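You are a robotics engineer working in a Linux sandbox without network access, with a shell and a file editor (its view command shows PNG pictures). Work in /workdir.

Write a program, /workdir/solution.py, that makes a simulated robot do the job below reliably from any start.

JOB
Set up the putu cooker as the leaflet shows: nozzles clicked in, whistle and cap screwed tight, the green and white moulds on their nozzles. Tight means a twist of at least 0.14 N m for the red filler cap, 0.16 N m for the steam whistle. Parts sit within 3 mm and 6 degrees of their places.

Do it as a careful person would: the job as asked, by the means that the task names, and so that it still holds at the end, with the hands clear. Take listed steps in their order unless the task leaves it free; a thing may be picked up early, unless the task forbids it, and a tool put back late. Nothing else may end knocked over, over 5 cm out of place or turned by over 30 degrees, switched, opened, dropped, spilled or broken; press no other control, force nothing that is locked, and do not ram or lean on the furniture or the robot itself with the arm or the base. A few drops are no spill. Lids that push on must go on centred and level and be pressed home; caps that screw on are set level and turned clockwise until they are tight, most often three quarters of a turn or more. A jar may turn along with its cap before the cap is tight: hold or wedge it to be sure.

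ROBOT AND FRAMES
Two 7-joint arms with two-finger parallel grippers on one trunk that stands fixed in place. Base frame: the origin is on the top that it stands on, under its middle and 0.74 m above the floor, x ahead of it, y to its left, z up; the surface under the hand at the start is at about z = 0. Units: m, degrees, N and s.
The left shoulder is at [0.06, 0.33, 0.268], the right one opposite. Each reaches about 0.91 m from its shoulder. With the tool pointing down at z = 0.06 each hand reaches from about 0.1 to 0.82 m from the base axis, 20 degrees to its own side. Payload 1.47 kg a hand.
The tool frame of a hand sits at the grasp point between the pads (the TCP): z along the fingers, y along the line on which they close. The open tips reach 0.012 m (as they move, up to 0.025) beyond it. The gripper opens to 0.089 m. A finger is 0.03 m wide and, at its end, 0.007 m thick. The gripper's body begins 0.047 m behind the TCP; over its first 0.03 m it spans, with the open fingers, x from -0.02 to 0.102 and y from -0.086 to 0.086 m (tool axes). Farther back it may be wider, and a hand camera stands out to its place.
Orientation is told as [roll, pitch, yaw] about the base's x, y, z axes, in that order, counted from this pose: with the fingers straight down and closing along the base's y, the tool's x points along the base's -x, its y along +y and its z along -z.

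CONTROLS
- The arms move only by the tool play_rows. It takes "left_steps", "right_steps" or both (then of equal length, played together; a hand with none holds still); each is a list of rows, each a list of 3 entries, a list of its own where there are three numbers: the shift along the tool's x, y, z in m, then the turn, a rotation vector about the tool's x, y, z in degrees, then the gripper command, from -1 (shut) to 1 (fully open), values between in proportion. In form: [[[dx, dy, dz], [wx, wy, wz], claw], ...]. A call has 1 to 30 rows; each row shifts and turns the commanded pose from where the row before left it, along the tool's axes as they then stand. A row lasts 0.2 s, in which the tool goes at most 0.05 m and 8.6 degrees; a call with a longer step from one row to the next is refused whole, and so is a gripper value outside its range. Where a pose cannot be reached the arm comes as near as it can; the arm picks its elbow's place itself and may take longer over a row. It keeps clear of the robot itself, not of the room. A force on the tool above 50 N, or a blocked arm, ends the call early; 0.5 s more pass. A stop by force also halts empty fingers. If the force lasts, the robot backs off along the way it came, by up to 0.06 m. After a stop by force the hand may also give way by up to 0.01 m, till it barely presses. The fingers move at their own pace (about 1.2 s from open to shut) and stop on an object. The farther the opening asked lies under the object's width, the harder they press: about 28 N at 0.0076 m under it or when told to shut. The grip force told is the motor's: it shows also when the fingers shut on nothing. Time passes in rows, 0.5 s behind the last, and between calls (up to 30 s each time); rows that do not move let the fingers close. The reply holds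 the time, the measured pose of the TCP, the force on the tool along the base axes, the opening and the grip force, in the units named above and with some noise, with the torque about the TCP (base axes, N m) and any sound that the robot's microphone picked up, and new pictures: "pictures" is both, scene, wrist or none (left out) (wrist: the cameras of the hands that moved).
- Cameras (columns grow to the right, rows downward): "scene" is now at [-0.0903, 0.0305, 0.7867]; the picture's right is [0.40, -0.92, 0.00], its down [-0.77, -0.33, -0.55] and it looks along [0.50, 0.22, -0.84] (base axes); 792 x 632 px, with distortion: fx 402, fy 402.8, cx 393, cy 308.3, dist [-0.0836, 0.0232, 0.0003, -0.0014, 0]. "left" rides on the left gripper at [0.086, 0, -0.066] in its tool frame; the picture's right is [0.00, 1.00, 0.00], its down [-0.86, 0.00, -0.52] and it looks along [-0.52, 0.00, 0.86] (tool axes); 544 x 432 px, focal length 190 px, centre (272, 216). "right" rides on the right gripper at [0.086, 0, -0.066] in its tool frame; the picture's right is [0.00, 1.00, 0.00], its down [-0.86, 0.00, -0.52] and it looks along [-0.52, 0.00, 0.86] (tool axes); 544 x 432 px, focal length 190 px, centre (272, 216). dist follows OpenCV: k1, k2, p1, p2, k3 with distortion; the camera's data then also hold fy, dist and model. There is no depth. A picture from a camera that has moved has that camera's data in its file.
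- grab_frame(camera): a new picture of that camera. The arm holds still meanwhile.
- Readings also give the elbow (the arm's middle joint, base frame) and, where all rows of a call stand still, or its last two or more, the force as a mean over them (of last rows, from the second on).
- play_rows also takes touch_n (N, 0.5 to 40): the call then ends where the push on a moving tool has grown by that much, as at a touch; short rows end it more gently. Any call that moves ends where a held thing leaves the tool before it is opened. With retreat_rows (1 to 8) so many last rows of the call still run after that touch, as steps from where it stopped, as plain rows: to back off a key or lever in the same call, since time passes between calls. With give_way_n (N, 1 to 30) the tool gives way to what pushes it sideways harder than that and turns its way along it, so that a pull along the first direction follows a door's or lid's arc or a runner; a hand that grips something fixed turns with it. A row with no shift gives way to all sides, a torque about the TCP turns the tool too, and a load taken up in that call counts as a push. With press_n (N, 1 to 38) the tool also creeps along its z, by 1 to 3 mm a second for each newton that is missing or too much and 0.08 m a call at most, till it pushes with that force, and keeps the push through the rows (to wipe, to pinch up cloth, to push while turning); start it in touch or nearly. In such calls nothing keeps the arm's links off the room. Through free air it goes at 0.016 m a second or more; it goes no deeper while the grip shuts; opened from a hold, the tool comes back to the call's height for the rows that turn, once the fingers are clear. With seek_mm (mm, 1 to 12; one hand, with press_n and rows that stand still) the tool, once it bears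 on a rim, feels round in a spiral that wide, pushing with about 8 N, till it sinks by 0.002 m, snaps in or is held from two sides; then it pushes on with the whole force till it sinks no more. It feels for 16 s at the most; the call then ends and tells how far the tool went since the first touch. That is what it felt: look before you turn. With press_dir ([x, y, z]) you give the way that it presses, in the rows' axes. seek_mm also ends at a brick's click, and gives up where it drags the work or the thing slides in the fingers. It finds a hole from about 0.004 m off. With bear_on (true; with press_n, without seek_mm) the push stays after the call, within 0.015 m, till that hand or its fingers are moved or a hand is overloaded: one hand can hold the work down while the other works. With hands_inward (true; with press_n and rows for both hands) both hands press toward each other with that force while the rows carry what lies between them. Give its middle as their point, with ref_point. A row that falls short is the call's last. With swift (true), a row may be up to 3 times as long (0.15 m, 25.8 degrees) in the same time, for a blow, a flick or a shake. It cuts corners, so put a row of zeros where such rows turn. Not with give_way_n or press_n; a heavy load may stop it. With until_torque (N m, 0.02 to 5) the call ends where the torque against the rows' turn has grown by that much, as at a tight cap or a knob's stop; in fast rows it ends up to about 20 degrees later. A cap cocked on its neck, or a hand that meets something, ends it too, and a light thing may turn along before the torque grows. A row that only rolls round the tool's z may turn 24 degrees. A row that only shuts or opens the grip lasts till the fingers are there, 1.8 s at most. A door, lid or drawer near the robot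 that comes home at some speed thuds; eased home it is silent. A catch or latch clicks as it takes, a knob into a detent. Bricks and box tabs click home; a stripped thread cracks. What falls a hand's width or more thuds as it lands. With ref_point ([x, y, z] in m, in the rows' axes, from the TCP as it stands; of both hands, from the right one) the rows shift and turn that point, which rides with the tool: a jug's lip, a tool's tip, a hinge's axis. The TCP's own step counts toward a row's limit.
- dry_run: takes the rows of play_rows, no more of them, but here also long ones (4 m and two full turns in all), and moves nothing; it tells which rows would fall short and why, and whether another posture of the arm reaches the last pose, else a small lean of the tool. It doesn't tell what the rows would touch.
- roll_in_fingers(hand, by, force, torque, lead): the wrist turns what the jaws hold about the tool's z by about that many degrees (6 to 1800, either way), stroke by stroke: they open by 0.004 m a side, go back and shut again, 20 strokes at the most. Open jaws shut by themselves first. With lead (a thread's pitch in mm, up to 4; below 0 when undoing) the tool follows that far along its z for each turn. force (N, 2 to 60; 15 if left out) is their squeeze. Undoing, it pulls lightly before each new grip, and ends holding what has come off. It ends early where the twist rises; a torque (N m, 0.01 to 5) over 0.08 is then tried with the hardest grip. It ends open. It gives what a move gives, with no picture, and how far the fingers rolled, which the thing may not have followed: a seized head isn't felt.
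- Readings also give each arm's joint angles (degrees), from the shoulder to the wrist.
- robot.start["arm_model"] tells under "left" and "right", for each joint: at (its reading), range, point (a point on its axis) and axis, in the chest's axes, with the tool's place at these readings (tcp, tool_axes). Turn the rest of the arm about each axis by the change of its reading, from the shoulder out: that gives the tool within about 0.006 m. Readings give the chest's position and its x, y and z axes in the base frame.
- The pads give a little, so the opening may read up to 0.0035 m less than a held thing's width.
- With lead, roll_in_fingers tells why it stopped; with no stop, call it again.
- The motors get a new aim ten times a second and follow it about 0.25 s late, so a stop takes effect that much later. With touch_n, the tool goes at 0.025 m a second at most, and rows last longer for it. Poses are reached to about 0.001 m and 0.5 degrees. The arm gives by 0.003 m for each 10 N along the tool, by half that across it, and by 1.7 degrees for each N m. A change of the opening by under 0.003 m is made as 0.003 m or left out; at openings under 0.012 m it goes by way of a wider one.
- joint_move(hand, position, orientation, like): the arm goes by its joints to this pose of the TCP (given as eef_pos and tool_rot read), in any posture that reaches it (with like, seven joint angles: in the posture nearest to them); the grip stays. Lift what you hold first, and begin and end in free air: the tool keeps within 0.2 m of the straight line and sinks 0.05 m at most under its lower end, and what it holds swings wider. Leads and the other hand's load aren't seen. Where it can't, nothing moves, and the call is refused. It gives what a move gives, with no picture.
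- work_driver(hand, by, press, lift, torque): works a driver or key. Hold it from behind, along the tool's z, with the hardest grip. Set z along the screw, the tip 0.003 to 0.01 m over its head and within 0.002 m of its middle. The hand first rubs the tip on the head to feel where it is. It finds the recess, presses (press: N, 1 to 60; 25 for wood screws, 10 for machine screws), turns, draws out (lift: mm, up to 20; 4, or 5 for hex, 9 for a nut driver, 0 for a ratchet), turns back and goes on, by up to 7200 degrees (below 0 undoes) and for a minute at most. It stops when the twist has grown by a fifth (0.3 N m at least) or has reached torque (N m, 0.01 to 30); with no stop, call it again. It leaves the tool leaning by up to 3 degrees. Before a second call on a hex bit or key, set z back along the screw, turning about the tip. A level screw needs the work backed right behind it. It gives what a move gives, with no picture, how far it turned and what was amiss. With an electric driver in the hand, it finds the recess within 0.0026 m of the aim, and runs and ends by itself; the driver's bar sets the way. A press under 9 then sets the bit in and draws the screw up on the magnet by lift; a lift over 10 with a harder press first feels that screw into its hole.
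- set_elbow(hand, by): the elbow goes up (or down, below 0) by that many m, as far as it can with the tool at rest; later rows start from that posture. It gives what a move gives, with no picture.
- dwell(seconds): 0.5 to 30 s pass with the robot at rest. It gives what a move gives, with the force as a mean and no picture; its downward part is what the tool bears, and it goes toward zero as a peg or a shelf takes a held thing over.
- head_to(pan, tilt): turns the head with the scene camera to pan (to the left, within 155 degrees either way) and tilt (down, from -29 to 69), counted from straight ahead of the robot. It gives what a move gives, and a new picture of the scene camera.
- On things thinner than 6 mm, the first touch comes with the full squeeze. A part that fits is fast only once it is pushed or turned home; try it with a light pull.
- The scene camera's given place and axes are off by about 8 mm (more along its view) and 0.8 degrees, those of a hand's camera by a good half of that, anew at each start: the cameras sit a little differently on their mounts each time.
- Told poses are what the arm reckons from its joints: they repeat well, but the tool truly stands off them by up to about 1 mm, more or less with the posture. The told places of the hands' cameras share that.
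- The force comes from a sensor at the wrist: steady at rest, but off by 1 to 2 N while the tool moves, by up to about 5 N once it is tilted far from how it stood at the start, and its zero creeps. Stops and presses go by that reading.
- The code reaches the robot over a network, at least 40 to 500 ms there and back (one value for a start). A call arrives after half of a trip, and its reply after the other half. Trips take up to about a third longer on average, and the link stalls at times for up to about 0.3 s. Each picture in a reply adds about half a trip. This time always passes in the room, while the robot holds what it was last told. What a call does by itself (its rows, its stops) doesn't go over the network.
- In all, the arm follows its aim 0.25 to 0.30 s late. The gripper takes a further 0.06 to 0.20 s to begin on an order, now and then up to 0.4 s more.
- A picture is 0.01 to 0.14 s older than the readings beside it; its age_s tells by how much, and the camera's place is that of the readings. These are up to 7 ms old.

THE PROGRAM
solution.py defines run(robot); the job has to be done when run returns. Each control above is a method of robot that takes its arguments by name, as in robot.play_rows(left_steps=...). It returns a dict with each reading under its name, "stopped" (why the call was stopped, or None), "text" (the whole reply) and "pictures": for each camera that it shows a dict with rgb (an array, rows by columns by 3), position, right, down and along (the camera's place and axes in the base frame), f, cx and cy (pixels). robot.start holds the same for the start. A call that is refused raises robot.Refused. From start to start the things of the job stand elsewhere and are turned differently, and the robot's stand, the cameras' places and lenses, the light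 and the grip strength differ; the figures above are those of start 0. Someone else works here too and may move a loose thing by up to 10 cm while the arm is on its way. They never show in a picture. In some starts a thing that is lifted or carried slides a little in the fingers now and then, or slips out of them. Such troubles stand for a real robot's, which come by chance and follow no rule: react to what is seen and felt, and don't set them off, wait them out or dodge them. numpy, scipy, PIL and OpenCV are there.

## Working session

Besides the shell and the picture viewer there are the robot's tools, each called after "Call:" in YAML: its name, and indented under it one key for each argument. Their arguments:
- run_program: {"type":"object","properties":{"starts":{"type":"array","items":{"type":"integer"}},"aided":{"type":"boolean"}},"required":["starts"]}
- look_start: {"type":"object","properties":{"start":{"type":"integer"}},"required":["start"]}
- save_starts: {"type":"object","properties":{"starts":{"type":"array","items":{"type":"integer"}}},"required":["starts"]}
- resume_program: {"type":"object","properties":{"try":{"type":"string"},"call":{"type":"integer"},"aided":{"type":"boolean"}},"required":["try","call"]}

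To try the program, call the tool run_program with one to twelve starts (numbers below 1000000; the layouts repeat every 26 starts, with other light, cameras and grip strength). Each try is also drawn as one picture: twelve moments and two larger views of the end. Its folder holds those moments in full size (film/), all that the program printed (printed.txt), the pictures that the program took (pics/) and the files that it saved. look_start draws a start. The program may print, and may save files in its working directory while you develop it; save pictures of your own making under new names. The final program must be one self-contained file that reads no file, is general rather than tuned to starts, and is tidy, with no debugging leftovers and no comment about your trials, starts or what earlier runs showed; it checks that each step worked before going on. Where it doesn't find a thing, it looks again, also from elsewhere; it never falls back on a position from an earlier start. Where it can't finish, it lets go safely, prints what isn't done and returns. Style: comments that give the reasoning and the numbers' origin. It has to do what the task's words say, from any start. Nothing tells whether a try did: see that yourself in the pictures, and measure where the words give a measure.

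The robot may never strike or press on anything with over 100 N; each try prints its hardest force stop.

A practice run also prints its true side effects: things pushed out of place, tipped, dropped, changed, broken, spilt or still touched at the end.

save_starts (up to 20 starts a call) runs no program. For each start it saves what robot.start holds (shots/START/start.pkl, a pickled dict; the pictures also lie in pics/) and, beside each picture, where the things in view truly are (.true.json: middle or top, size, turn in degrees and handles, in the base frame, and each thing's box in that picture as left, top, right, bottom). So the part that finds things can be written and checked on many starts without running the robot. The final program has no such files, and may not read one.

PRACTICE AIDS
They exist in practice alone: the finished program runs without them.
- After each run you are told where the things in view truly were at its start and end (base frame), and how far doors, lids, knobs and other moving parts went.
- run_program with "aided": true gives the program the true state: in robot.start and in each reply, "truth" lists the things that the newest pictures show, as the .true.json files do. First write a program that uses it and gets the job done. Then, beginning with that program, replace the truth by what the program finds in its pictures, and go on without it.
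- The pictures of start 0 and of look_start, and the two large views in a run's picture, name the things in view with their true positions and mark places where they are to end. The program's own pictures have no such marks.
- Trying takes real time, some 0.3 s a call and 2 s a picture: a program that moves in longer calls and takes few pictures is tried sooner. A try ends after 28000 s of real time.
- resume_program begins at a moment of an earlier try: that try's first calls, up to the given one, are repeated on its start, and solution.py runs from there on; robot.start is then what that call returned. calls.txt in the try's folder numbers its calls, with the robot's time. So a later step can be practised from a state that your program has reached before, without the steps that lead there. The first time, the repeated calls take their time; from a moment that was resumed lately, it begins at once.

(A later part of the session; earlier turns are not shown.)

```bash
cd /workdir && cat src/e_arm.py src/f_room.py
```

```text
# ---------------------------------------------------------------- the arms

class Chain:
    """An arm's kinematics from robot.start["arm_model"], for many postures at once."""

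    def __init__(self, start, hand):
        model = start["arm_model"][hand]
        chest = Pose(np.array(start["chest position"]), np.array(start["chest axes"]).T)
        self.rest = np.array(model["at"])
        self.low, self.high = np.array(model["range"]).T
        self.points = chest.apply(model["point"])
        self.axes = unit(np.array(model["axis"]) @ chest.R.T)
        self.tool = chest @ Pose(np.array(model["tcp"]), Rotation.from_matrix(np.transpose(model["tool_axes"])).as_matrix())
        self.shoulder = self.points[0]

    def forward(self, joints):
        """For rows of joint angles: the TCP, the tool's axes, and each joint's point and axis."""
        R, shift = np.tile(np.eye(3), (len(joints), 1, 1)), np.zeros((len(joints), 3))
        points, axes = [], []
        for point, axis, angle in zip(self.points, self.axes, np.radians(joints - self.rest).T):
            points.append(R @ point + shift)
            axes.append(R @ axis)
            R = R @ Rotation.from_rotvec(np.outer(angle, axis)).as_matrix()
            shift = points[-1] - R @ point
        return R @ self.tool.p + shift, R @ self.tool.R, np.stack(points, 1), np.stack(axes, 1)

    def pose(self, joints):
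        p, R = self.forward(joints[None])[:2]
        return Pose(p[0], R[0])

    def raised(self, joints):
        """The tool down, about 0.3 out and 0.35 high, above everything on the top; turned as these joints are."""
        if abs(joints[4]) > 120 and joints[5] < 0:
            return np.array([joints[0], -35, joints[2], 128, joints[4], -80, joints[6]])
        return np.array([joints[0], -35, 0, 124, 0, 91, joints[6]])

    def seeds(self, p, R, flipped):
        """Postures from which to solve for rows of tool poses.

        Within 0.23 of its shoulder the arm can point the tool down only with the forearm rolled
        over. That roll ends at 175 degrees, so the elbow then swings aside a little.
        """
        wrist = p - .25 * R[:, :, 2] - self.shoulder
        joints = np.tile([-48., -28, 33, 159, -158, -46, 0] if flipped else [0., -35, 0, 124, 0, 91, 0], (len(p), 1))
        joints[:, 0] += np.degrees(np.arctan2(wrist[:, 1], wrist[:, 0])) * self.axes[0, 2]
        now = self.forward(joints)[1]
        roll = np.arctan2((R[:, :, 0] * now[:, :, 1]).sum(1), (R[:, :, 0] * now[:, :, 0]).sum(1))
        joints[:, 6] = np.degrees(roll) * np.sign(self.axes[6] @ self.tool.R[:, 2])
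        return joints

    def solve(self, p, R, seeds):
        """Joint angles for rows of tool poses, near the seeds and with their third joint; NaN where there are none.

        Damped Newton steps; a turn of 1 rad counts as 0.25 m. The angles keep 3 degrees from
        their stops, so that the arm can still make small corrections.
        """
        joints, R = np.array(np.broadcast_to(seeds, (len(p), 7))), np.broadcast_to(R, (len(p), 3, 3))
        free, left = [0, 1, 3, 4, 5, 6], np.flatnonzero(np.isfinite(joints[:, 0]))
        for _ in range(40):
            if not len(left):
                break
            tcp, now, points, axes = self.forward(joints[left])
            twist = Rotation.from_matrix(R[left] @ now.transpose(0, 2, 1)).as_rotvec()
            error = np.hstack([p[left] - tcp, .25 * twist])
            rates = np.concatenate([np.cross(axes, tcp[:, None] - points), .25 * axes], 2)[:, free]
            step = np.degrees(np.linalg.solve(rates @ rates.transpose(0, 2, 1) + 1e-4 * np.eye(6),
                                              rates @ error[..., None])[..., 0])
            joints[np.ix_(left, free)] += step * np.minimum(1, 20 / (np.abs(step).max(1, keepdims=True) + 1e-9))
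            left = left[np.linalg.norm(error, axis=1) > 2e-4]
        joints[left] = np.nan
        joints[:, [0, 6]] = (joints[:, [0, 6]] + 180) % 360 - 180
        joints[~((joints > self.low + 3) & (joints < self.high - 3)).all(1)] = np.nan
        return joints

    def follow(self, joints, p, R):
        """The same for the ends of short straight moves from these postures; NaN where a joint would jump."""
        ends = self.solve(p, R, joints)
        ends[~(np.abs(ends - joints) < 60).all(-1)] = np.nan
        return ends


def grip_command(width):
    return float(np.clip(width / .0445 - 1, -1, 1))


class Arm:
    """One arm with its gripper and camera.

    Rows count from the commanded pose, which the readings don't give, so it is kept here as aim.
    """

    def __init__(self, robot, hand):
        self.robot, self.hand = robot, hand
        self.chain = Chain(robot.start, hand)
        self.mount, self.calibrated = np.zeros(6), False
        self.held = None        # the part between the fingers, in the tool frame
        self.heard = ""         # the sounds since this was last cleared
        self.note(robot.start)
        self.aim, self.opening = self.pose, self.width

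    def note(self, reply):
        def reading(name):
            return np.array(reply[f"{self.hand}_{name}"], float)

        turned = Rotation.from_euler("xyz", reading("tool_rot"), degrees=True).as_matrix()
        self.pose = Pose(reading("eef_pos"), turned @ TOOL_DOWN)
        self.joints, self.force = reading("joint angles"), reading("ft_force")
        self.width = float(reading("gripper_width"))
        self.stopped = reply.get("stopped")
        self.heard += str(reply.get("heard", ""))

    def rows(self, target, step, swing=8.):
        """Rows from the aim straight to target, each at most step long and swing degrees."""
        twist = Rotation.from_matrix(self.aim.R.T @ target.R).as_rotvec(degrees=True)
        way = target.p - self.aim.p
        count = max(1, math.ceil(np.linalg.norm(way) / step), math.ceil(np.linalg.norm(twist) / swing))
        axes = [self.aim.R @ Rotation.from_rotvec(twist * k / count, degrees=True).as_matrix() for k in range(count)]
        return [[(way @ R / count).tolist(), (twist / count).tolist(), grip_command(self.opening)] for R in axes]

    def line(self, target, step=.025, **options):
        """Go straight to target. False if the move was stopped on its way."""
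        rows = self.rows(target, step)
        for first in range(0, len(rows), 30):
            self.note(self.robot.play_rows(**{f"{self.hand}_steps": rows[first:first + 30]}, **options))
            if self.stopped:
                self.aim = self.pose
                return False
        self.aim = target
        return True

    def shift(self, by, step=.025, **options):
        return self.line(self.aim.shifted(by), step, **options)

    def grip(self, opening):
        """Open or shut the fingers; the row lasts till they are there."""
        self.opening = opening
        self.line(self.aim)

    def swing(self, joints):
        """Go by the joints to this posture. False if the move was stopped on its way."""
        target = self.chain.pose(joints)
        try:
            self.note(self.robot.joint_move(hand=self.hand, position=target.p.tolist(),
                                            orientation=target.rpy().tolist(), like=joints.tolist()))
        except self.robot.Refused as refusal:
            raise Setback(f"the robot refused a move: {refusal}") from None
        self.aim = self.pose if self.stopped else target
        return not self.stopped

    def roll(self, **options):
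        """Turn what is between the fingers about the tool's z: how far, and whether the twist rose to its limit."""
        reply = self.robot.roll_in_fingers(hand=self.hand, **options)
        self.note(reply)
        self.aim, self.opening = self.pose, self.width
        return reply.get("fingers rolled", 0), "torque asked for" in (self.stopped or "")

    def settle(self):
        """Give the fingers the time they take to shut, if what they held is gone."""
        self.note(self.robot.dwell(seconds=1.5))

    def view(self):
        picture = self.robot.grab_frame(camera=self.hand)["pictures"][self.hand]
        return View(picture, self.mount, self.pose, self.width)


# ---------------------------------------------------------------- keeping clear

def box_distance(offsets, half):
    """Signed distance from a box with these half sizes, for offsets from its middle."""
    beyond = np.abs(offsets) - half
    return np.linalg.norm(np.maximum(beyond, 0), axis=-1) + np.minimum(beyond.max(-1), 0)


@dataclass(frozen=True, eq=False)
class Block:
    """A box that stands on the top, grown by a radius."""
    base: Pose
    half: tuple
    height: float
    radius: float = 0.

    def distance(self, points):
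        return box_distance((points - self.base.p) @ self.base.R, [*self.half, self.height]) - self.radius

    def corners(self):
        return self.base.apply(lattice(*[[-h, h] for h in self.half], [0, self.height]))

    def rim(self):
        """Points along its upper edges, which could cut into the side of a finger."""
        ends = np.array([(-1, -1), (1, -1), (1, 1), (-1, 1), (-1, -1)]) * self.half
        xy = np.vstack([np.linspace(a, b, 30, endpoint=False) for a, b in zip(ends, ends[1:])])
        return self.base.apply(np.column_stack([xy, np.full(len(xy), self.height)]))


def hand_boxes(width, held=None):
    """The hand as boxes (low corner, high corner) in the tool frame; it is symmetric in y."""
    knuckle = width / 2 + .042
    boxes = [(block.min(0), block.max(0)) for block in finger_blocks(width)[3:]]
    boxes += [((-.020, -knuckle, -.085), (.022, knuckle, -.047)),      # palm
              ((-.040, -.050, -.170), (.040, .050, -.077)),            # motor
              ((.020, -.032, -.130), (.104, .032, -.047))]             # camera
    if held:
        boxes.append((held.cloud().min(0), held.cloud().max(0)))
    return np.array(boxes)


def hand_distance(boxes, points):
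    """The least distance of each row of points (tool frame) from the hand."""
    folded = points.astype(np.float32)
    folded[..., 1] = np.abs(folded[..., 1])
    return np.min([box_distance(folded - (low + high) / 2, (high - low) / 2).min(-1)
                   for low, high in boxes.astype(np.float32)], axis=0)


class Room:
    """What is known to stand on the top."""

    def __init__(self, shoulders):
        # The arms' columns and the head's pole, as they measure in the pictures.
        self.robot = [Block(flat_pose(*s[:2], 0), (0, 0), .28, .065) for s in shoulders]
        self.robot.append(Block(flat_pose(-.03, 0, 0), (.03, 0), .85, .06))
        self.boiler = self.board = self.tray = None     # their poses
        self.back = None        # the x at which the shelves and the leaflet begin
        self.loose = []
        self.fitted = []        # parts on the boiler, in its frame
        self.doubt, self.dice = 0., np.random.default_rng(0)    # to vary the plans after a setback

    def forget(self, part):
        self.loose = [other for other in self.loose if not other.same(part)]

    def on_boiler(self):
        return [part.moved(self.boiler) for part in FITTINGS + self.fitted] if self.boiler else []

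    def pegs(self):
        return [upright("peg", xy, BOARD_Z).moved(self.board) for xy in PEGS] if self.board else []

    def supports(self):
        """The flat things that a part may lie on."""
        sizes = ((self.boiler, LID_HALF, LID_Z), (self.board, BOARD_HALF, BOARD_Z), (self.tray, TRAY_HALF, TRAY_Z))
        return [Block(*size) for size in sizes if size[0]]

    def blocks(self):
        blocks = self.robot + self.supports()
        if self.boiler:
            blocks.append(Block(self.boiler, (BOILER_HALF[0], .04), LID_Z - .012))      # the handles
        if self.back:
            blocks.append(Block(flat_pose(self.back + 1, 0, 0), (1, 2), FURNITURE_Z))
            blocks.append(Block(flat_pose(self.back + 1.15, 0, 0), (1, 2), FURNITURE_Z + .1))   # the wall
        return blocks

    def cloud(self, without=None):
        parts = [part for part in self.loose + self.pegs() + self.on_boiler() if not part.same(without)]
        rims = self.supports() + ([Block(self.tray, TRAY_HALF, TRAY_RIM_Z)] if self.tray else [])
        return np.vstack([np.empty((0, 3))] + [part.cloud() for part in parts] + [block.rim() for block in rims])

    def ground(self, xy):
        """The height of the surface at this place."""
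        return max([b.height for b in self.supports() if b.distance(np.array([xy[0], xy[1], 0])) < 0] + [0.])

    def hidden(self, view, point, kind, without=None):
        """The pixels of a view that tell nothing about a part of this kind at this point.

        That is what stands before it, and what has its colour, since no edge shows against that.
        """
        way = view.camera.p - point
        masks = [part for part in self.loose + self.pegs() + self.on_boiler() if not part.same(without)
                 and (COLOURS.get(part.kind) == COLOURS[kind] or (part.centre - point) @ way > 0)]
        sight = point + np.outer(np.linspace(.2, 1, 20), way)
        walls = [Block(block.base, (.05, .05), block.height) for block in self.robot] + self.supports()
        return view.cover(masks, [wall.corners() for wall in walls
                                  if wall.height > point[2] + .02 and wall.distance(sight).min() < .02])

    def clearance(self, p, R, width, held=None, without=None):
        """The gap between the hand and everything else, for rows of tool poses; 0.03 at the most."""
        boxes = hand_boxes(width, held)
        corners = np.vstack([lattice(*box.T) for box in boxes])
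        corners = np.vstack([corners, corners * [1, -1, 1]])
        points = p[:, None] + corners @ R.transpose(0, 2, 1)
        gap = np.minimum(points[..., 2].min(1), .03)
        for block in self.blocks():
            gap = np.minimum(gap, block.distance(points).min(1))
        cloud, free = self.cloud(without), np.flatnonzero(gap > 0)
        for first in range(0, len(free), 40):
            rows = free[first:first + 40]
            span = points[rows].reshape(-1, 3)
            near = cloud[((cloud > span.min(0) - .03) & (cloud < span.max(0) + .03)).all(1)]
            if len(near):
                gap[rows] = np.minimum(gap[rows], hand_distance(boxes, (near - p[rows, None]) @ R[rows]))
        return gap

    def arm_clearance(self, chain, joints):
        """The same for the forearm and the wrist, taken as balls 0.06 in radius."""
        tcp, R, points, _ = chain.forward(joints)
        balls = np.stack([points[:, 3], (points[:, 3] + points[:, 5]) / 2, points[:, 5], points[:, 6],
                          tcp - .2 * R[:, :, 2]], 1)
        return np.min([balls[..., 2]] + [block.distance(balls) for block in self.blocks()], axis=(0, 2)) - .06

    def reach(self, chain, p, R, flipped, ways=()):
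        """Joint angles for rows of tool poses, from which the tool can also go straight by each of the ways.

        NaN where the arm can't do that or has no room.
        """
        joints = chain.solve(p, R, chain.seeds(p, R, flipped))
        for ends in [joints] + [chain.follow(joints, p + way, R) for way in ways]:
            found = np.isfinite(ends[:, 0])
            if found.any():
                found[found] = self.arm_clearance(chain, ends[found]) > .005
            joints[~found] = np.nan
        return joints


# ---------------------------------------------------------------- getting about

def between(start, end, step):
    """Postures from start (left out) to end, no joint turning by more than step from one to the next."""
    return np.linspace(start, end, 1 + max(1, math.ceil(np.max(np.abs(end - start) / step))))[1:]


def route(room, arm, start, goal, cramped):
    """The postures by which to swing from start to goal with 25 mm to spare, or None.

    From a cramped start it is enough that the gap never narrows on the way to that margin.
    """
    over_start, over_goal = arm.chain.raised(start), arm.chain.raised(goal)
    for stops in ([], [over_start], [over_goal], [over_start, over_goal]):
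        stops = [start, *stops, goal]
        path = np.vstack([start] + [between(a, b, 4) for a, b in zip(stops, stops[1:])])
        p, R = arm.chain.forward(path)[:2]
        spare = np.minimum(room.clearance(p, R, arm.width, arm.held) - .025, room.arm_clearance(arm.chain, path))
        if (spare >= (np.minimum(np.maximum.accumulate(spare) - .002, 0) if cramped else 0)).all():
            # In short legs the robot's own path can't stray far from the checked one.
            return np.vstack([between(a, b, [60, 30, 60, 30, 45, 40, 120]) for a, b in zip(stops, stops[1:])])
    return None


def travel(room, arm, joints):
    """Bring the arm to a posture: straight up as far as needed, over by the joints, straight down."""
    def risen(posture):
        pose, postures = arm.chain.pose(posture), [posture]
        for lift in lifts[1:]:
            postures.append(arm.chain.follow(postures[-1], pose.shifted(lift * UP).p[None], pose.R)[0])
        return [posture for posture in postures if np.isfinite(posture[0])]

    lifts, target = [0, .04, .08, .13, .2], arm.chain.pose(joints)
    starts, goals = risen(arm.joints), risen(joints)
    ways = sorted(product(range(len(starts)), range(len(goals))), key=sum)
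    for cramped, (rise, drop) in product((False, True), ways):
        legs = route(room, arm, starts[rise], goals[drop], cramped)
        if legs is not None:
            break
    else:
        raise Setback("there is no free way for the arm")
    arrived = (rise == 0 or arm.shift(lifts[rise] * UP)) and all(arm.swing(leg) for leg in legs)
    if not (arrived and (drop == 0 or arm.line(target))):
        raise Setback(f"the arm was stopped on its way: {arm.stopped}")
    if np.linalg.norm(arm.pose.p - target.p) > .004:
        arm.aim = arm.pose
        raise Setback("the arm fell short")


def park(room, arm):
    """Turn an arm out to its own side, with the tool 0.44 out and 0.37 high.

    Its upper arm then stands upright, out of the other's way.
    """
    rest = np.array([math.copysign(100, arm.chain.shoulder[1]) * arm.chain.axes[0, 2], -7, 0, 104, 0, 83, 0])
    if np.abs(arm.joints - rest).max() > 3:
        travel(room, arm, rest)


def outlooks(room, arm, point, distance, count, slant=22):
    """Postures in which the hand camera sees a point, from sides as different as can be.

    The ray to the point leans by slant from the tool's z; at 22 it passes above the fingers. The
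    tool points down if it can; it leans for a point close to the shoulder or far from it.
    """
    outward = unit((point - arm.chain.shoulder) * [1, 1, 0])
    choices = lattice(np.arange(0, 360, 15), [0, 15, 30, -15, -30], [1, 1.25, 1.6])
    R = np.array([turn(np.cross(UP, outward), lean) @ turn(UP, yaw) @ TOOL_DOWN for yaw, lean, _ in choices])
    rays = R @ direction(slant, 180)
    p = point - rays * distance * choices[:, 2:] - R @ HAND_CAMERA
    joints = room.reach(arm.chain, p, R, flipped=False)
    cost = np.abs(choices[:, 1]) / 40 + choices[:, 2] - 1 + np.abs(joints[:, 6]) / 3000
    cost += room.doubt * room.dice.random(len(cost)) / 2
    cost[~(room.clearance(p, R, arm.width, arm.held) > .029) | np.isnan(cost) | (rays[:, 2] > -.55)] = np.inf
    chosen = []
    while len(chosen) < count and np.isfinite(cost).any():
        chosen.append(cost.argmin())
        cost = cost + 2 * np.exp(-np.linalg.norm(R[:, :, 0] - R[chosen[-1], :, 0], axis=1) / .7)
        cost[chosen[-1]] = np.inf
    return sorted(joints[chosen], key=lambda posture: posture[6] * (1 if arm.joints[6] < 0 else -1))


def look(room, arm, point, distance, count, slant=22):
    """Views of a point from up to count sides."""
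    views = []
    for posture in outlooks(room, arm, point, distance, count, slant):
        try:
            travel(room, arm, posture)
        except Setback:
            continue
        views.append(arm.view())
    return views
```

```bash
cd /workdir && cat src/g_survey.py src/h_plan.py
```

```text
# ---------------------------------------------------------------- finding the board and the parts

def flattened(views, images, xs, ys, z):
    """The mean of the views' images on the level z, and how many views show each cell."""
    seen = [view.rectified(image, xs, ys, z) for view, image in zip(views, images)]
    count = sum(known.astype(np.float32) for _, known in seen)
    return sum(values * known for values, known in seen) / np.maximum(count, 1), count


def find_board(views, centre, reach, yaws):
    """The pose of the wooden rectangle with no wood round it, or None."""
    xs, ys = grid_about(centre, reach + .2)
    wood, _ = flattened(views, [view.wood for view in views], xs, ys, BOARD_Z)
    inner = np.round(np.multiply(BOARD_HALF, 2 / CELL)).astype(int)[::-1] | 1
    outer, best = inner + 20, (.45, None)
    for yaw in yaws:
        # Resample so that the board's axes run along the rows and columns.
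        R, middle = turn(UP, yaw)[:2, :2], (np.array(wood.shape) - 1) / 2
        warp = np.column_stack([R[::-1, ::-1], (middle - R @ middle)[::-1]])
        turned = cv2.warpAffine(wood, warp, wood.shape[::-1], flags=cv2.INTER_LINEAR | cv2.WARP_INVERSE_MAP)
        within, around = (cv2.boxFilter(turned, -1, tuple(size), normalize=False) for size in (inner, outer))
        score = within / inner.prod() - (around - within) / (outer.prod() - inner.prod())
        cell = np.unravel_index(score.argmax(), score.shape)
        if score[cell] > best[0]:
            best = score[cell], flat_pose(*([xs[0], ys[0]] + (R @ (cell - middle) + middle) * CELL), yaw)
    if best[1] is None:
        return None

    def paleness(board):
        """The pegs are paler than the board, and stand on one half of it."""
        rims = board.apply(np.vstack([circle(.008, PROFILES["peg"][-1, 1] + BOARD_Z, 12) + [*xy, 0] for xy in PEGS]))
        return sum((sample(view.grey, view.project(rims)) * view.shows(rims)).sum()
                   / max(view.shows(rims).sum(), 1) for view in views)

    return max(best[1], best[1] @ flat_pose(0, 0, 180), key=paleness)


def find_back(views, board):
    """The x at which the shelves begin, or None.

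    Laid flat, wood that stands higher shows farther from the camera, so the nearest wood behind
    the board is the foot of a shelf.
    """
    xs, ys = grid_about(board.p + [.35, -.1, 0], (.2, .4))
    wood, _ = flattened(views, [view.wood for view in views], xs, ys, 0)
    off_board = Block(board, BOARD_HALF, BOARD_Z).distance(lattice(xs, ys, [0])).reshape(wood.shape) > .025
    solid = cv2.erode(((wood > .45) & off_board).astype(np.uint8), np.ones((5, 5), np.uint8))
    rows = np.flatnonzero(solid.any(1))
    # The erosion takes off two cells, and the shadow under a shelf up to five.
    return xs[rows[0]] - 7 * CELL if len(rows) else None


def find_tray(parts):
    """The tray's pose from the moulds, which stand in it in a square 0.08 wide; None if they don't."""
    feet = np.array([part.foot[:2] for part in parts if part.kind == "mould" and part.tilt < 10]).reshape(-1, 2)
    for a, b in combinations(feet, 2):
        if abs(math.dist(a, b) - .08 * math.sqrt(2)) < .008:
            return flat_pose(*(a + b) / 2, math.degrees(math.atan2(*(b - a)[::-1])) + 45)
    return None


def dough_at(part, views, hidden):
    """The colour of the dough that the views show at the mould's top; "" if they show none there."""
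    disc = part.pose.apply(np.vstack([circle(r, part.height, 12) for r in (.003, .006, .009)]))
    votes = {"": .4}
    for view, mask in zip(views, hidden):
        if unit(view.camera.p - part.top) @ part.axis > .35 and view.shows(disc, mask).all():
            uv = view.project(disc)
            green = sample(view.green, uv)
            # White dough is about as bright as the top; the mould's open foot is dark or yellow.
            white = ramp(sample(view.grey, uv) / np.median(view.grey), .6, .9) * (1 - sample(view.brass, uv)) * (1 - green)
            for name, share in (("green", green.mean()), ("white", white.mean())):
                votes[name] = max(votes.get(name, 0), share)
    return max(votes, key=votes.get)


def finished(room, part, views, hidden):
    """A fitted part set exactly upright if it nearly is, with its dough; and its support.

    A part that would float or be sunk into what it lies on has no support.
    """
    score = support(part, views, hidden)[0]
    if part.kind == "mould":
        ends = [part, part.centred(part.centre, -part.axis)]
        ends = [replace(end, dough=dough_at(end, views, hidden)) for end in ends]
        part = max(ends, key=lambda end: (bool(end.dough), end.axis[2] > .5))
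        part = replace(part, dough=part.dough or ends[0].dough)
    if part.tilt < 10:
        level = fit_part(part.centred(part.centre, UP), views, hidden, (3, 2), slack=(.02,) * 3 + (0,) * 3)
        level_score = support(level, views, hidden)[0]
        if level_score > score - .08:
            part, score = level, level_score
    gap = min(point[2] - room.ground(point) for point in part.rings(8).reshape(-1, 3))
    return part, score if -.008 < gap < .02 else 0.


def refit(room, part, views):
    """A known part, fitted anew; its support and the number of views that show its place."""
    hidden = [room.hidden(view, part.centre, part.kind, part) for view in views]
    count = support(part, views, hidden)[1]
    if count < 2:
        return part, 0., count
    fit, score = finished(room, fit_part(part, views, hidden), views, hidden)
    return replace(fit, dough=fit.dough or part.dough), score, count


def colour_spots(room, views, centre, reach):
    """Places at which all views show a part's colour that no known part explains: (score, point, colour)."""
    xs, ys = (values[::2] for values in grid_about(centre, reach))
    known = [part for part in room.loose + room.pegs() + room.on_boiler() if part.kind not in ("socket", "neck")]
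    free = [1 - view.cover(known) for view in views]
    ground = np.zeros(len(xs) * len(ys))
    for block in room.supports():
        ground[block.distance(lattice(xs, ys, [0])) < 0] = block.height
    spots = []
    for colour, height in product(("red", "yellow"), (.010, .020, .032)):
        points = np.column_stack([lattice(xs, ys), ground + height])
        total = count = 0
        for view, unexplained in zip(views, free):
            image = view.red if colour == "red" else np.maximum(view.brass, view.bamboo)
            shown = view.shows(points, 1 - unexplained)
            total, count = total + sample(image, view.project(points)) * shown, count + shown
        score = np.where((count >= 2) & (points[:, 0] < room.back + .02), total / np.maximum(count + .3, 1), 0)
        score = cv2.blur(score.reshape(len(xs), len(ys)).astype(np.float32), (3, 3))
        peak = ((score >= grown(score, 3)) & (score > .5)).ravel()
        spots += [(value, point, colour) for value, point in zip(score.ravel()[peak], points[peak])]
    return sorted(spots, key=lambda spot: -spot[0])


def identify(room, views, point, colour):
    """The part that best explains a spot of colour, and its support."""
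    views = sorted((v for v in views if v.shows(point[None])[0]), key=lambda v: -v.scale(point))[:4]
    ground, best = room.ground(point), (None, 0.)
    for kind in (kind for kind in SEAT_Z if COLOURS[kind] == colour):
        hidden = [room.hidden(view, point, kind) for view in views]
        levels = ground + np.arange(.014 if kind == "mould" else .004, .043, .003)
        part, _ = match_part(kind, views, hidden, point, .024 if kind == "mould" else .018, levels)
        best = max(best, finished(room, part, views, hidden), key=lambda entry: entry[1])
    return best


def notice(room, views, centre, reach):
    """Bring the list of loose parts up to date within reach of a place. Returns those seen there now."""
    def refit_all(least):
        seen = []
        for part in [p for p in room.loose if (np.abs(p.centre - centre)[:2] < reach).all()]:
            fit, score, count = refit(room, part, views)
            if count >= 2:
                room.loose.remove(part)
            if score > least:
                room.loose.append(fit)
                seen.append(fit)
        return seen

    refit_all(.55)
    tried = []
    for _ in range(16):
        spots = [spot for spot in colour_spots(room, views, centre, reach)
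                 if all(np.linalg.norm((spot[1] - point)[:2]) > .015 for point in tried)]
        if not spots:
            break
        tried.append(spots[0][1])
        part, score = identify(room, views, *spots[0][1:])
        if score > .35 and all(np.linalg.norm(part.centre - other.centre) > .015 for other in room.loose):
            room.loose.append(part)
    # Parts that hide each other fit better now that all of them are known.
    return refit_all(.45)


# ---------------------------------------------------------------- planning a grasp

# The straight stretches that the pads may hold: (from this height, to this, the width that the
# fingers read there, whether the part can be fitted when held so).
HOLDS = {"cap": [(0, .0163, .0368, True)],
         "whistle": [(0, .0134, .0252, True), (.020, .040, .0150, True)],
         "nozzle": [(.016, .028, .0228, True), (.0135, .0153, .0396, False)],
         "mould": [(.040, .0706, .0360, True)]}
# The tilts in which a part may be let go on a flat place: it then stays, or falls into its nearest rest.
RELAY_TILTS = {"cap": (0, 20, 90), "whistle": (95,), "nozzle": (35, 50), "mould": (0, 90)}
RELAY_COST = 3.5    # as much as working with the tool leaning by 75 degrees
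STROKE = 100        # a turn that roll_in_fingers makes forwards only
SPARE = .012        # the fingers come open by this much more than the part's width
RUN_UP = .075       # the straight way along the tool's z to a grasp: longer than the whistle


@dataclass(frozen=True, eq=False)
class Grip:
    """A way to hold a part: where it is in the tool frame, between pads that close across its axis."""
    held: Part
    width: float
    fits: bool
    cost: float = 0.

    @property
    def pitch(self):
        """The angle between the part's axis and the tool's; above 0 where its top leans to the camera."""
        return math.degrees(math.atan2(self.held.axis[0], -self.held.axis[2]))


@dataclass(frozen=True, eq=False)
class Stance:
    """A pose of the tool at work, and the posture for it."""
    pose: Pose
    joints: np.ndarray

    def posture(self, chain, way):
        """The posture with the tool shifted by way."""
        joints = chain.follow(self.joints, self.pose.shifted(way).p[None], self.pose.R)[0]
        if np.isnan(joints[0]):
            raise Setback("the arm can't come straight to its work")
        return joints


@lru_cache(maxsize=None)
def grips_for(kind):
    """The grips at each pitch between tool and part: the firmest one, and the shallowest ones.

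    The line of contact has to lie well inside the pads, and the rest of the part outside the hand.
    """
    grips = []
    for (low, high, width, fits), pitch in product(HOLDS[kind], range(-180, 180, 10)):
        axis, length, tip = direction(180 - pitch, 0), high - low, tip_depth(width)
        cloud = Part(kind, -axis * (low + high) / 2, axis).cloud(.003)
        line = np.outer(np.linspace(-.5, .5, 21) * length, axis)
        found = {}
        for depth, side in product((.001, .0025, .004, .006, .008, .011, .014), (0, -.005, .005, -.010, .010)):
            middle = np.array([side, 0, tip - depth])
            inset = np.minimum(.015 - np.abs(line[:, 0] + side), depth - line[:, 2])
            share = np.mean(inset > .002)
            if inset.max() < .0039 or share * length < min(.005, .9 * length):
                continue
            if hand_distance(hand_boxes(width + .004), cloud + middle) < .001:
                continue
            cost = 1 - share + max(0, 1 - inset.max() / .008) + abs(side) / .03
            grip = Grip(Part(kind, middle - axis * (low + high) / 2, axis), width, fits, cost)
            found.setdefault(side, grip)
            found["firmest"] = min(found.get("firmest", grip), grip, key=lambda grip: grip.cost)
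        grips += list(dict.fromkeys(found[key] for key in ("firmest", -.010, 0, .010) if key in found))
    return grips


def axial_grip(kind, width, tips):
    """The grip with the tool on the part's axis and the fingertips at this height over its foot."""
    return Grip(Part(kind, np.array([0, 0, tip_depth(width) + tips]), -UP), width, True)


# For turning, the tips stay 3 mm or more above the lid to the end. For pressing, they stand on
# the nozzle's flange, 2 mm clear of its dome on either side.
FASTENING = {"cap": axial_grip("cap", .0368, .0045), "whistle": axial_grip("whistle", .0252, .0025),
             "nozzle": axial_grip("nozzle", .0268, .0153)}


def poses_round(held, part, rolls):
    """The tool poses in which the held part is where part is, rolled about its axis from level jaws."""
    def frame(axis, jaws):
        jaws = unit(jaws - axis * (jaws @ axis))
        return np.column_stack([np.cross(jaws, axis), jaws, axis])

    level = np.cross(UP, part.axis) if 1 < part.tilt < 179 else np.array([0., 1, 0])
    R = (Rotation.from_rotvec(np.outer(np.radians(rolls), part.axis)).as_matrix()
         @ frame(part.axis, level) @ frame(held.axis, np.array([0., 1, 0])).T)
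    return part.foot - R @ held.foot, R


def aligned(tool, held, part):
    """The pose, turned as little as can be from the tool's, in which the held part is where part is."""
    axis = tool.R @ held.axis
    R = turn(unit(np.cross(axis, part.axis)), angle_between(axis, part.axis)) @ tool.R
    return Pose(part.foot - R @ held.foot, R)


def rate(room, arm, p, R, width, part, taking):
    """Costs and postures for rows of tool poses at work on a part; the cost is infinite where it can't be.

    The hand has to leave upwards, and to come along its z if it is taking the part. It is
    cheaper the less it leans and the more room it has. 1.5 mm covers what the fits may be off.
    """
    lean = np.degrees(np.arccos(np.clip(-R[:, 2, 2], -1, 1)))
    cost, joints = np.where(lean < 88, (lean / 40) ** 2, np.inf), np.full((len(p), 7), np.nan)
    ways = [np.tile(.06 * UP, (len(p), 1))] + [-RUN_UP * R[:, :, 2]] * taking
    for way in [0 * p] + ways:
        rows = np.flatnonzero(np.isfinite(cost))
        if len(rows):
            gap = room.clearance((p + way)[rows], R[rows], width + SPARE, without=part)
            cost[rows] += np.where(gap > .0015, 3 * np.exp(-np.maximum(gap, 0) / .003), np.inf)
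    for flipped in (False, True):
        rows = np.flatnonzero(np.isfinite(cost) & np.isnan(joints[:, 0]))
        if len(rows):
            joints[rows] = room.reach(arm.chain, p[rows], R[rows], flipped, [way[rows] for way in ways])
            cost[rows] += flipped
    cost[np.isnan(joints[:, 0])] = np.inf
    return cost, joints


class Options:
    """All stances for some grips on a part in some poses; the arrays run by grip, pose and roll."""

    def __init__(self, room, arm, grips, parts, taking, rolls=range(0, 360, 15)):
        self.grips, shape = grips, (len(grips), len(parts), len(rolls))
        self.p, self.R = np.zeros(shape + (3,)), np.zeros(shape + (3, 3))
        self.cost, self.joints = np.zeros(shape), np.zeros(shape + (7,))
        for (i, grip), (j, part) in product(enumerate(grips), enumerate(parts)):
            self.p[i, j], self.R[i, j] = poses_round(grip.held, part, np.array(rolls))
        for width in {grip.width for grip in grips}:
            rows = np.array([grip.width == width for grip in grips])
            cost, joints = rate(room, arm, self.p[rows].reshape(-1, 3), self.R[rows].reshape(-1, 3, 3),
                                width, parts[0], taking)
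            self.cost[rows], self.joints[rows] = cost.reshape(-1, *shape[1:]), joints.reshape(-1, *shape[1:], 7)
        # A second try should not just repeat the first.
        self.cost += room.doubt * room.dice.random(shape)

    @property
    def least(self):
        """Each grip's least cost."""
        return self.cost.min((1, 2), initial=np.inf)

    def stance(self, row):
        """The cheapest stance for the grip in this row."""
        best = (row, *np.unravel_index(self.cost[row].argmin(), self.cost.shape[1:]))
        return Stance(Pose(self.p[best], self.R[best]), self.joints[best])


def fitting_options(room, arm, grips, station):
    """Stances at a station. The camera should stand over the lid: it sees best what is beneath it."""
    part = station.at_height(REST_Z[station.kind]).moved(room.boiler)
    options = Options(room, arm, grips, [part], False)
    options.cost += .3 * (1 - options.R[..., 0] @ unit((room.boiler.p - part.foot) * [1, 1, 0]))
    for cost, grip in zip(options.cost, grips):
        cost += abs(grip.pitch) / 60 + max(0, -15 - grip.pitch) / 5 if grip.fits else np.inf
    return options


def free_spots(room, arm, part):
    """Flat places between a part and the boiler, on the board if may be, easy to reach and with 55 mm free."""
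    xs, ys = np.arange(room.back - .43, room.back - .12, .02), room.boiler.p[1] + np.arange(-.42, .42, .02)
    spots = np.array([[x, y, room.ground((x, y))] for x, y in product(xs, ys)])
    free = cKDTree(room.cloud(part)[:, :2]).query(spots[:, :2])[0]
    radius = np.linalg.norm((spots - arm.chain.shoulder)[:, :2], axis=1)
    cost = np.linalg.norm(spots - part.foot, axis=1) + np.linalg.norm(spots - room.boiler.p, axis=1)
    cost += np.abs(radius - .4) + .2 * (spots[:, 2] != BOARD_Z)
    cost[(free < .055) | ~np.isin(spots[:, 2], (0, BOARD_Z)) | (radius < .27)] = np.inf
    chosen = []
    while len(chosen) < 3 and np.isfinite(cost).any():
        chosen.append(spots[cost.argmin()])
        cost[np.linalg.norm(spots - chosen[-1], axis=1) < .1] = np.inf
    return chosen


def relay_options(room, arm, grips, part, station):
    """Stances that put a part down in a free place; their costs include taking it from there to its station."""
    poses = []
    for spot, tilt in product(free_spots(room, arm, part), RELAY_TILTS[part.kind]):
        for azimuth in range(0, 360, 30 if tilt else 90):
            pose = part.centred(spot, direction(max(tilt, 1.5), azimuth))
            poses.append(pose.at_height(pose.foot[2] + spot[2] - pose.rings()[..., 2].min()))
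    # The part itself comes first, so that it isn't taken for an obstacle.
    options = Options(room, arm, grips, [part] + poses, False, (0, 180))
    known = [grip for grip in grips_for(part.kind) if grip.fits and -20 <= grip.pitch <= 80]
    onward = fitting_options(room, arm, known, station).least + [grip.cost for grip in known]
    picks = Options(room, arm, known, [part] + poses, True, (0, 180)).cost.min(2)
    # Where no grip would do from there, a further relay has to follow.
    later = np.minimum((picks + onward[:, None]).min(0), [12 + pose.tilt / 10 for pose in [part] + poses])
    options.cost += np.append(np.inf, RELAY_COST + later[1:])[:, None]
    return options


def plan_pick(room, arm, part, station):
    """The grip and the stance in which to take a part, all the way to its station reckoned in."""
    picks = Options(room, arm, grips_for(part.kind), [part], True)
    rows = np.flatnonzero(np.isfinite(picks.least))
    grips = [picks.grips[row] for row in rows]
    cost = picks.least[rows] + [grip.cost for grip in grips] + plan_places(room, arm, grips, part, station)[0]
    if not np.isfinite(cost).any():
        raise Setback(f"there is no way to take the {part.name}")
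    return grips[cost.argmin()], picks.stance(rows[cost.argmin()])


def plan_places(room, arm, grips, part, station):
    """For each grip the cost of going on from the pick; and the options at the station and for a relay.

    A relay is only worked out where the station is hard to get at.
    """
    fitting = fitting_options(room, arm, grips, station)
    if fitting.least.min(initial=np.inf) < 2 * RELAY_COST:
        return fitting.least, fitting, None
    relay = relay_options(room, arm, grips, part, station)
    return np.minimum(fitting.least, relay.least), fitting, relay


def plan_strokes(room, arm, grip, part):
    """The stance from which the tool has the most room to roll a stroke clockwise, and 15 degrees either way."""
    p, R = poses_round(grip.held, part, -np.arange(0, 360, 15))
    cost, joints = rate(room, arm, p, R, grip.width, part, True)
    spans = (np.arange(len(p))[:, None] + np.arange(-1, STROKE // 15 + 3)) % len(p)
    total = cost[spans].sum(1) + room.doubt * room.dice.random(len(p))
    # The wrist must not run into its stop on the way.
    total[~(np.abs(np.diff(joints[spans], axis=1)) < 20).all((1, 2))] = np.inf
    if not np.isfinite(total).any():
        raise Setback("the hand has no room to turn it")
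    return Stance(Pose(p[total.argmin()], R[total.argmin()]), joints[total.argmin()])
```

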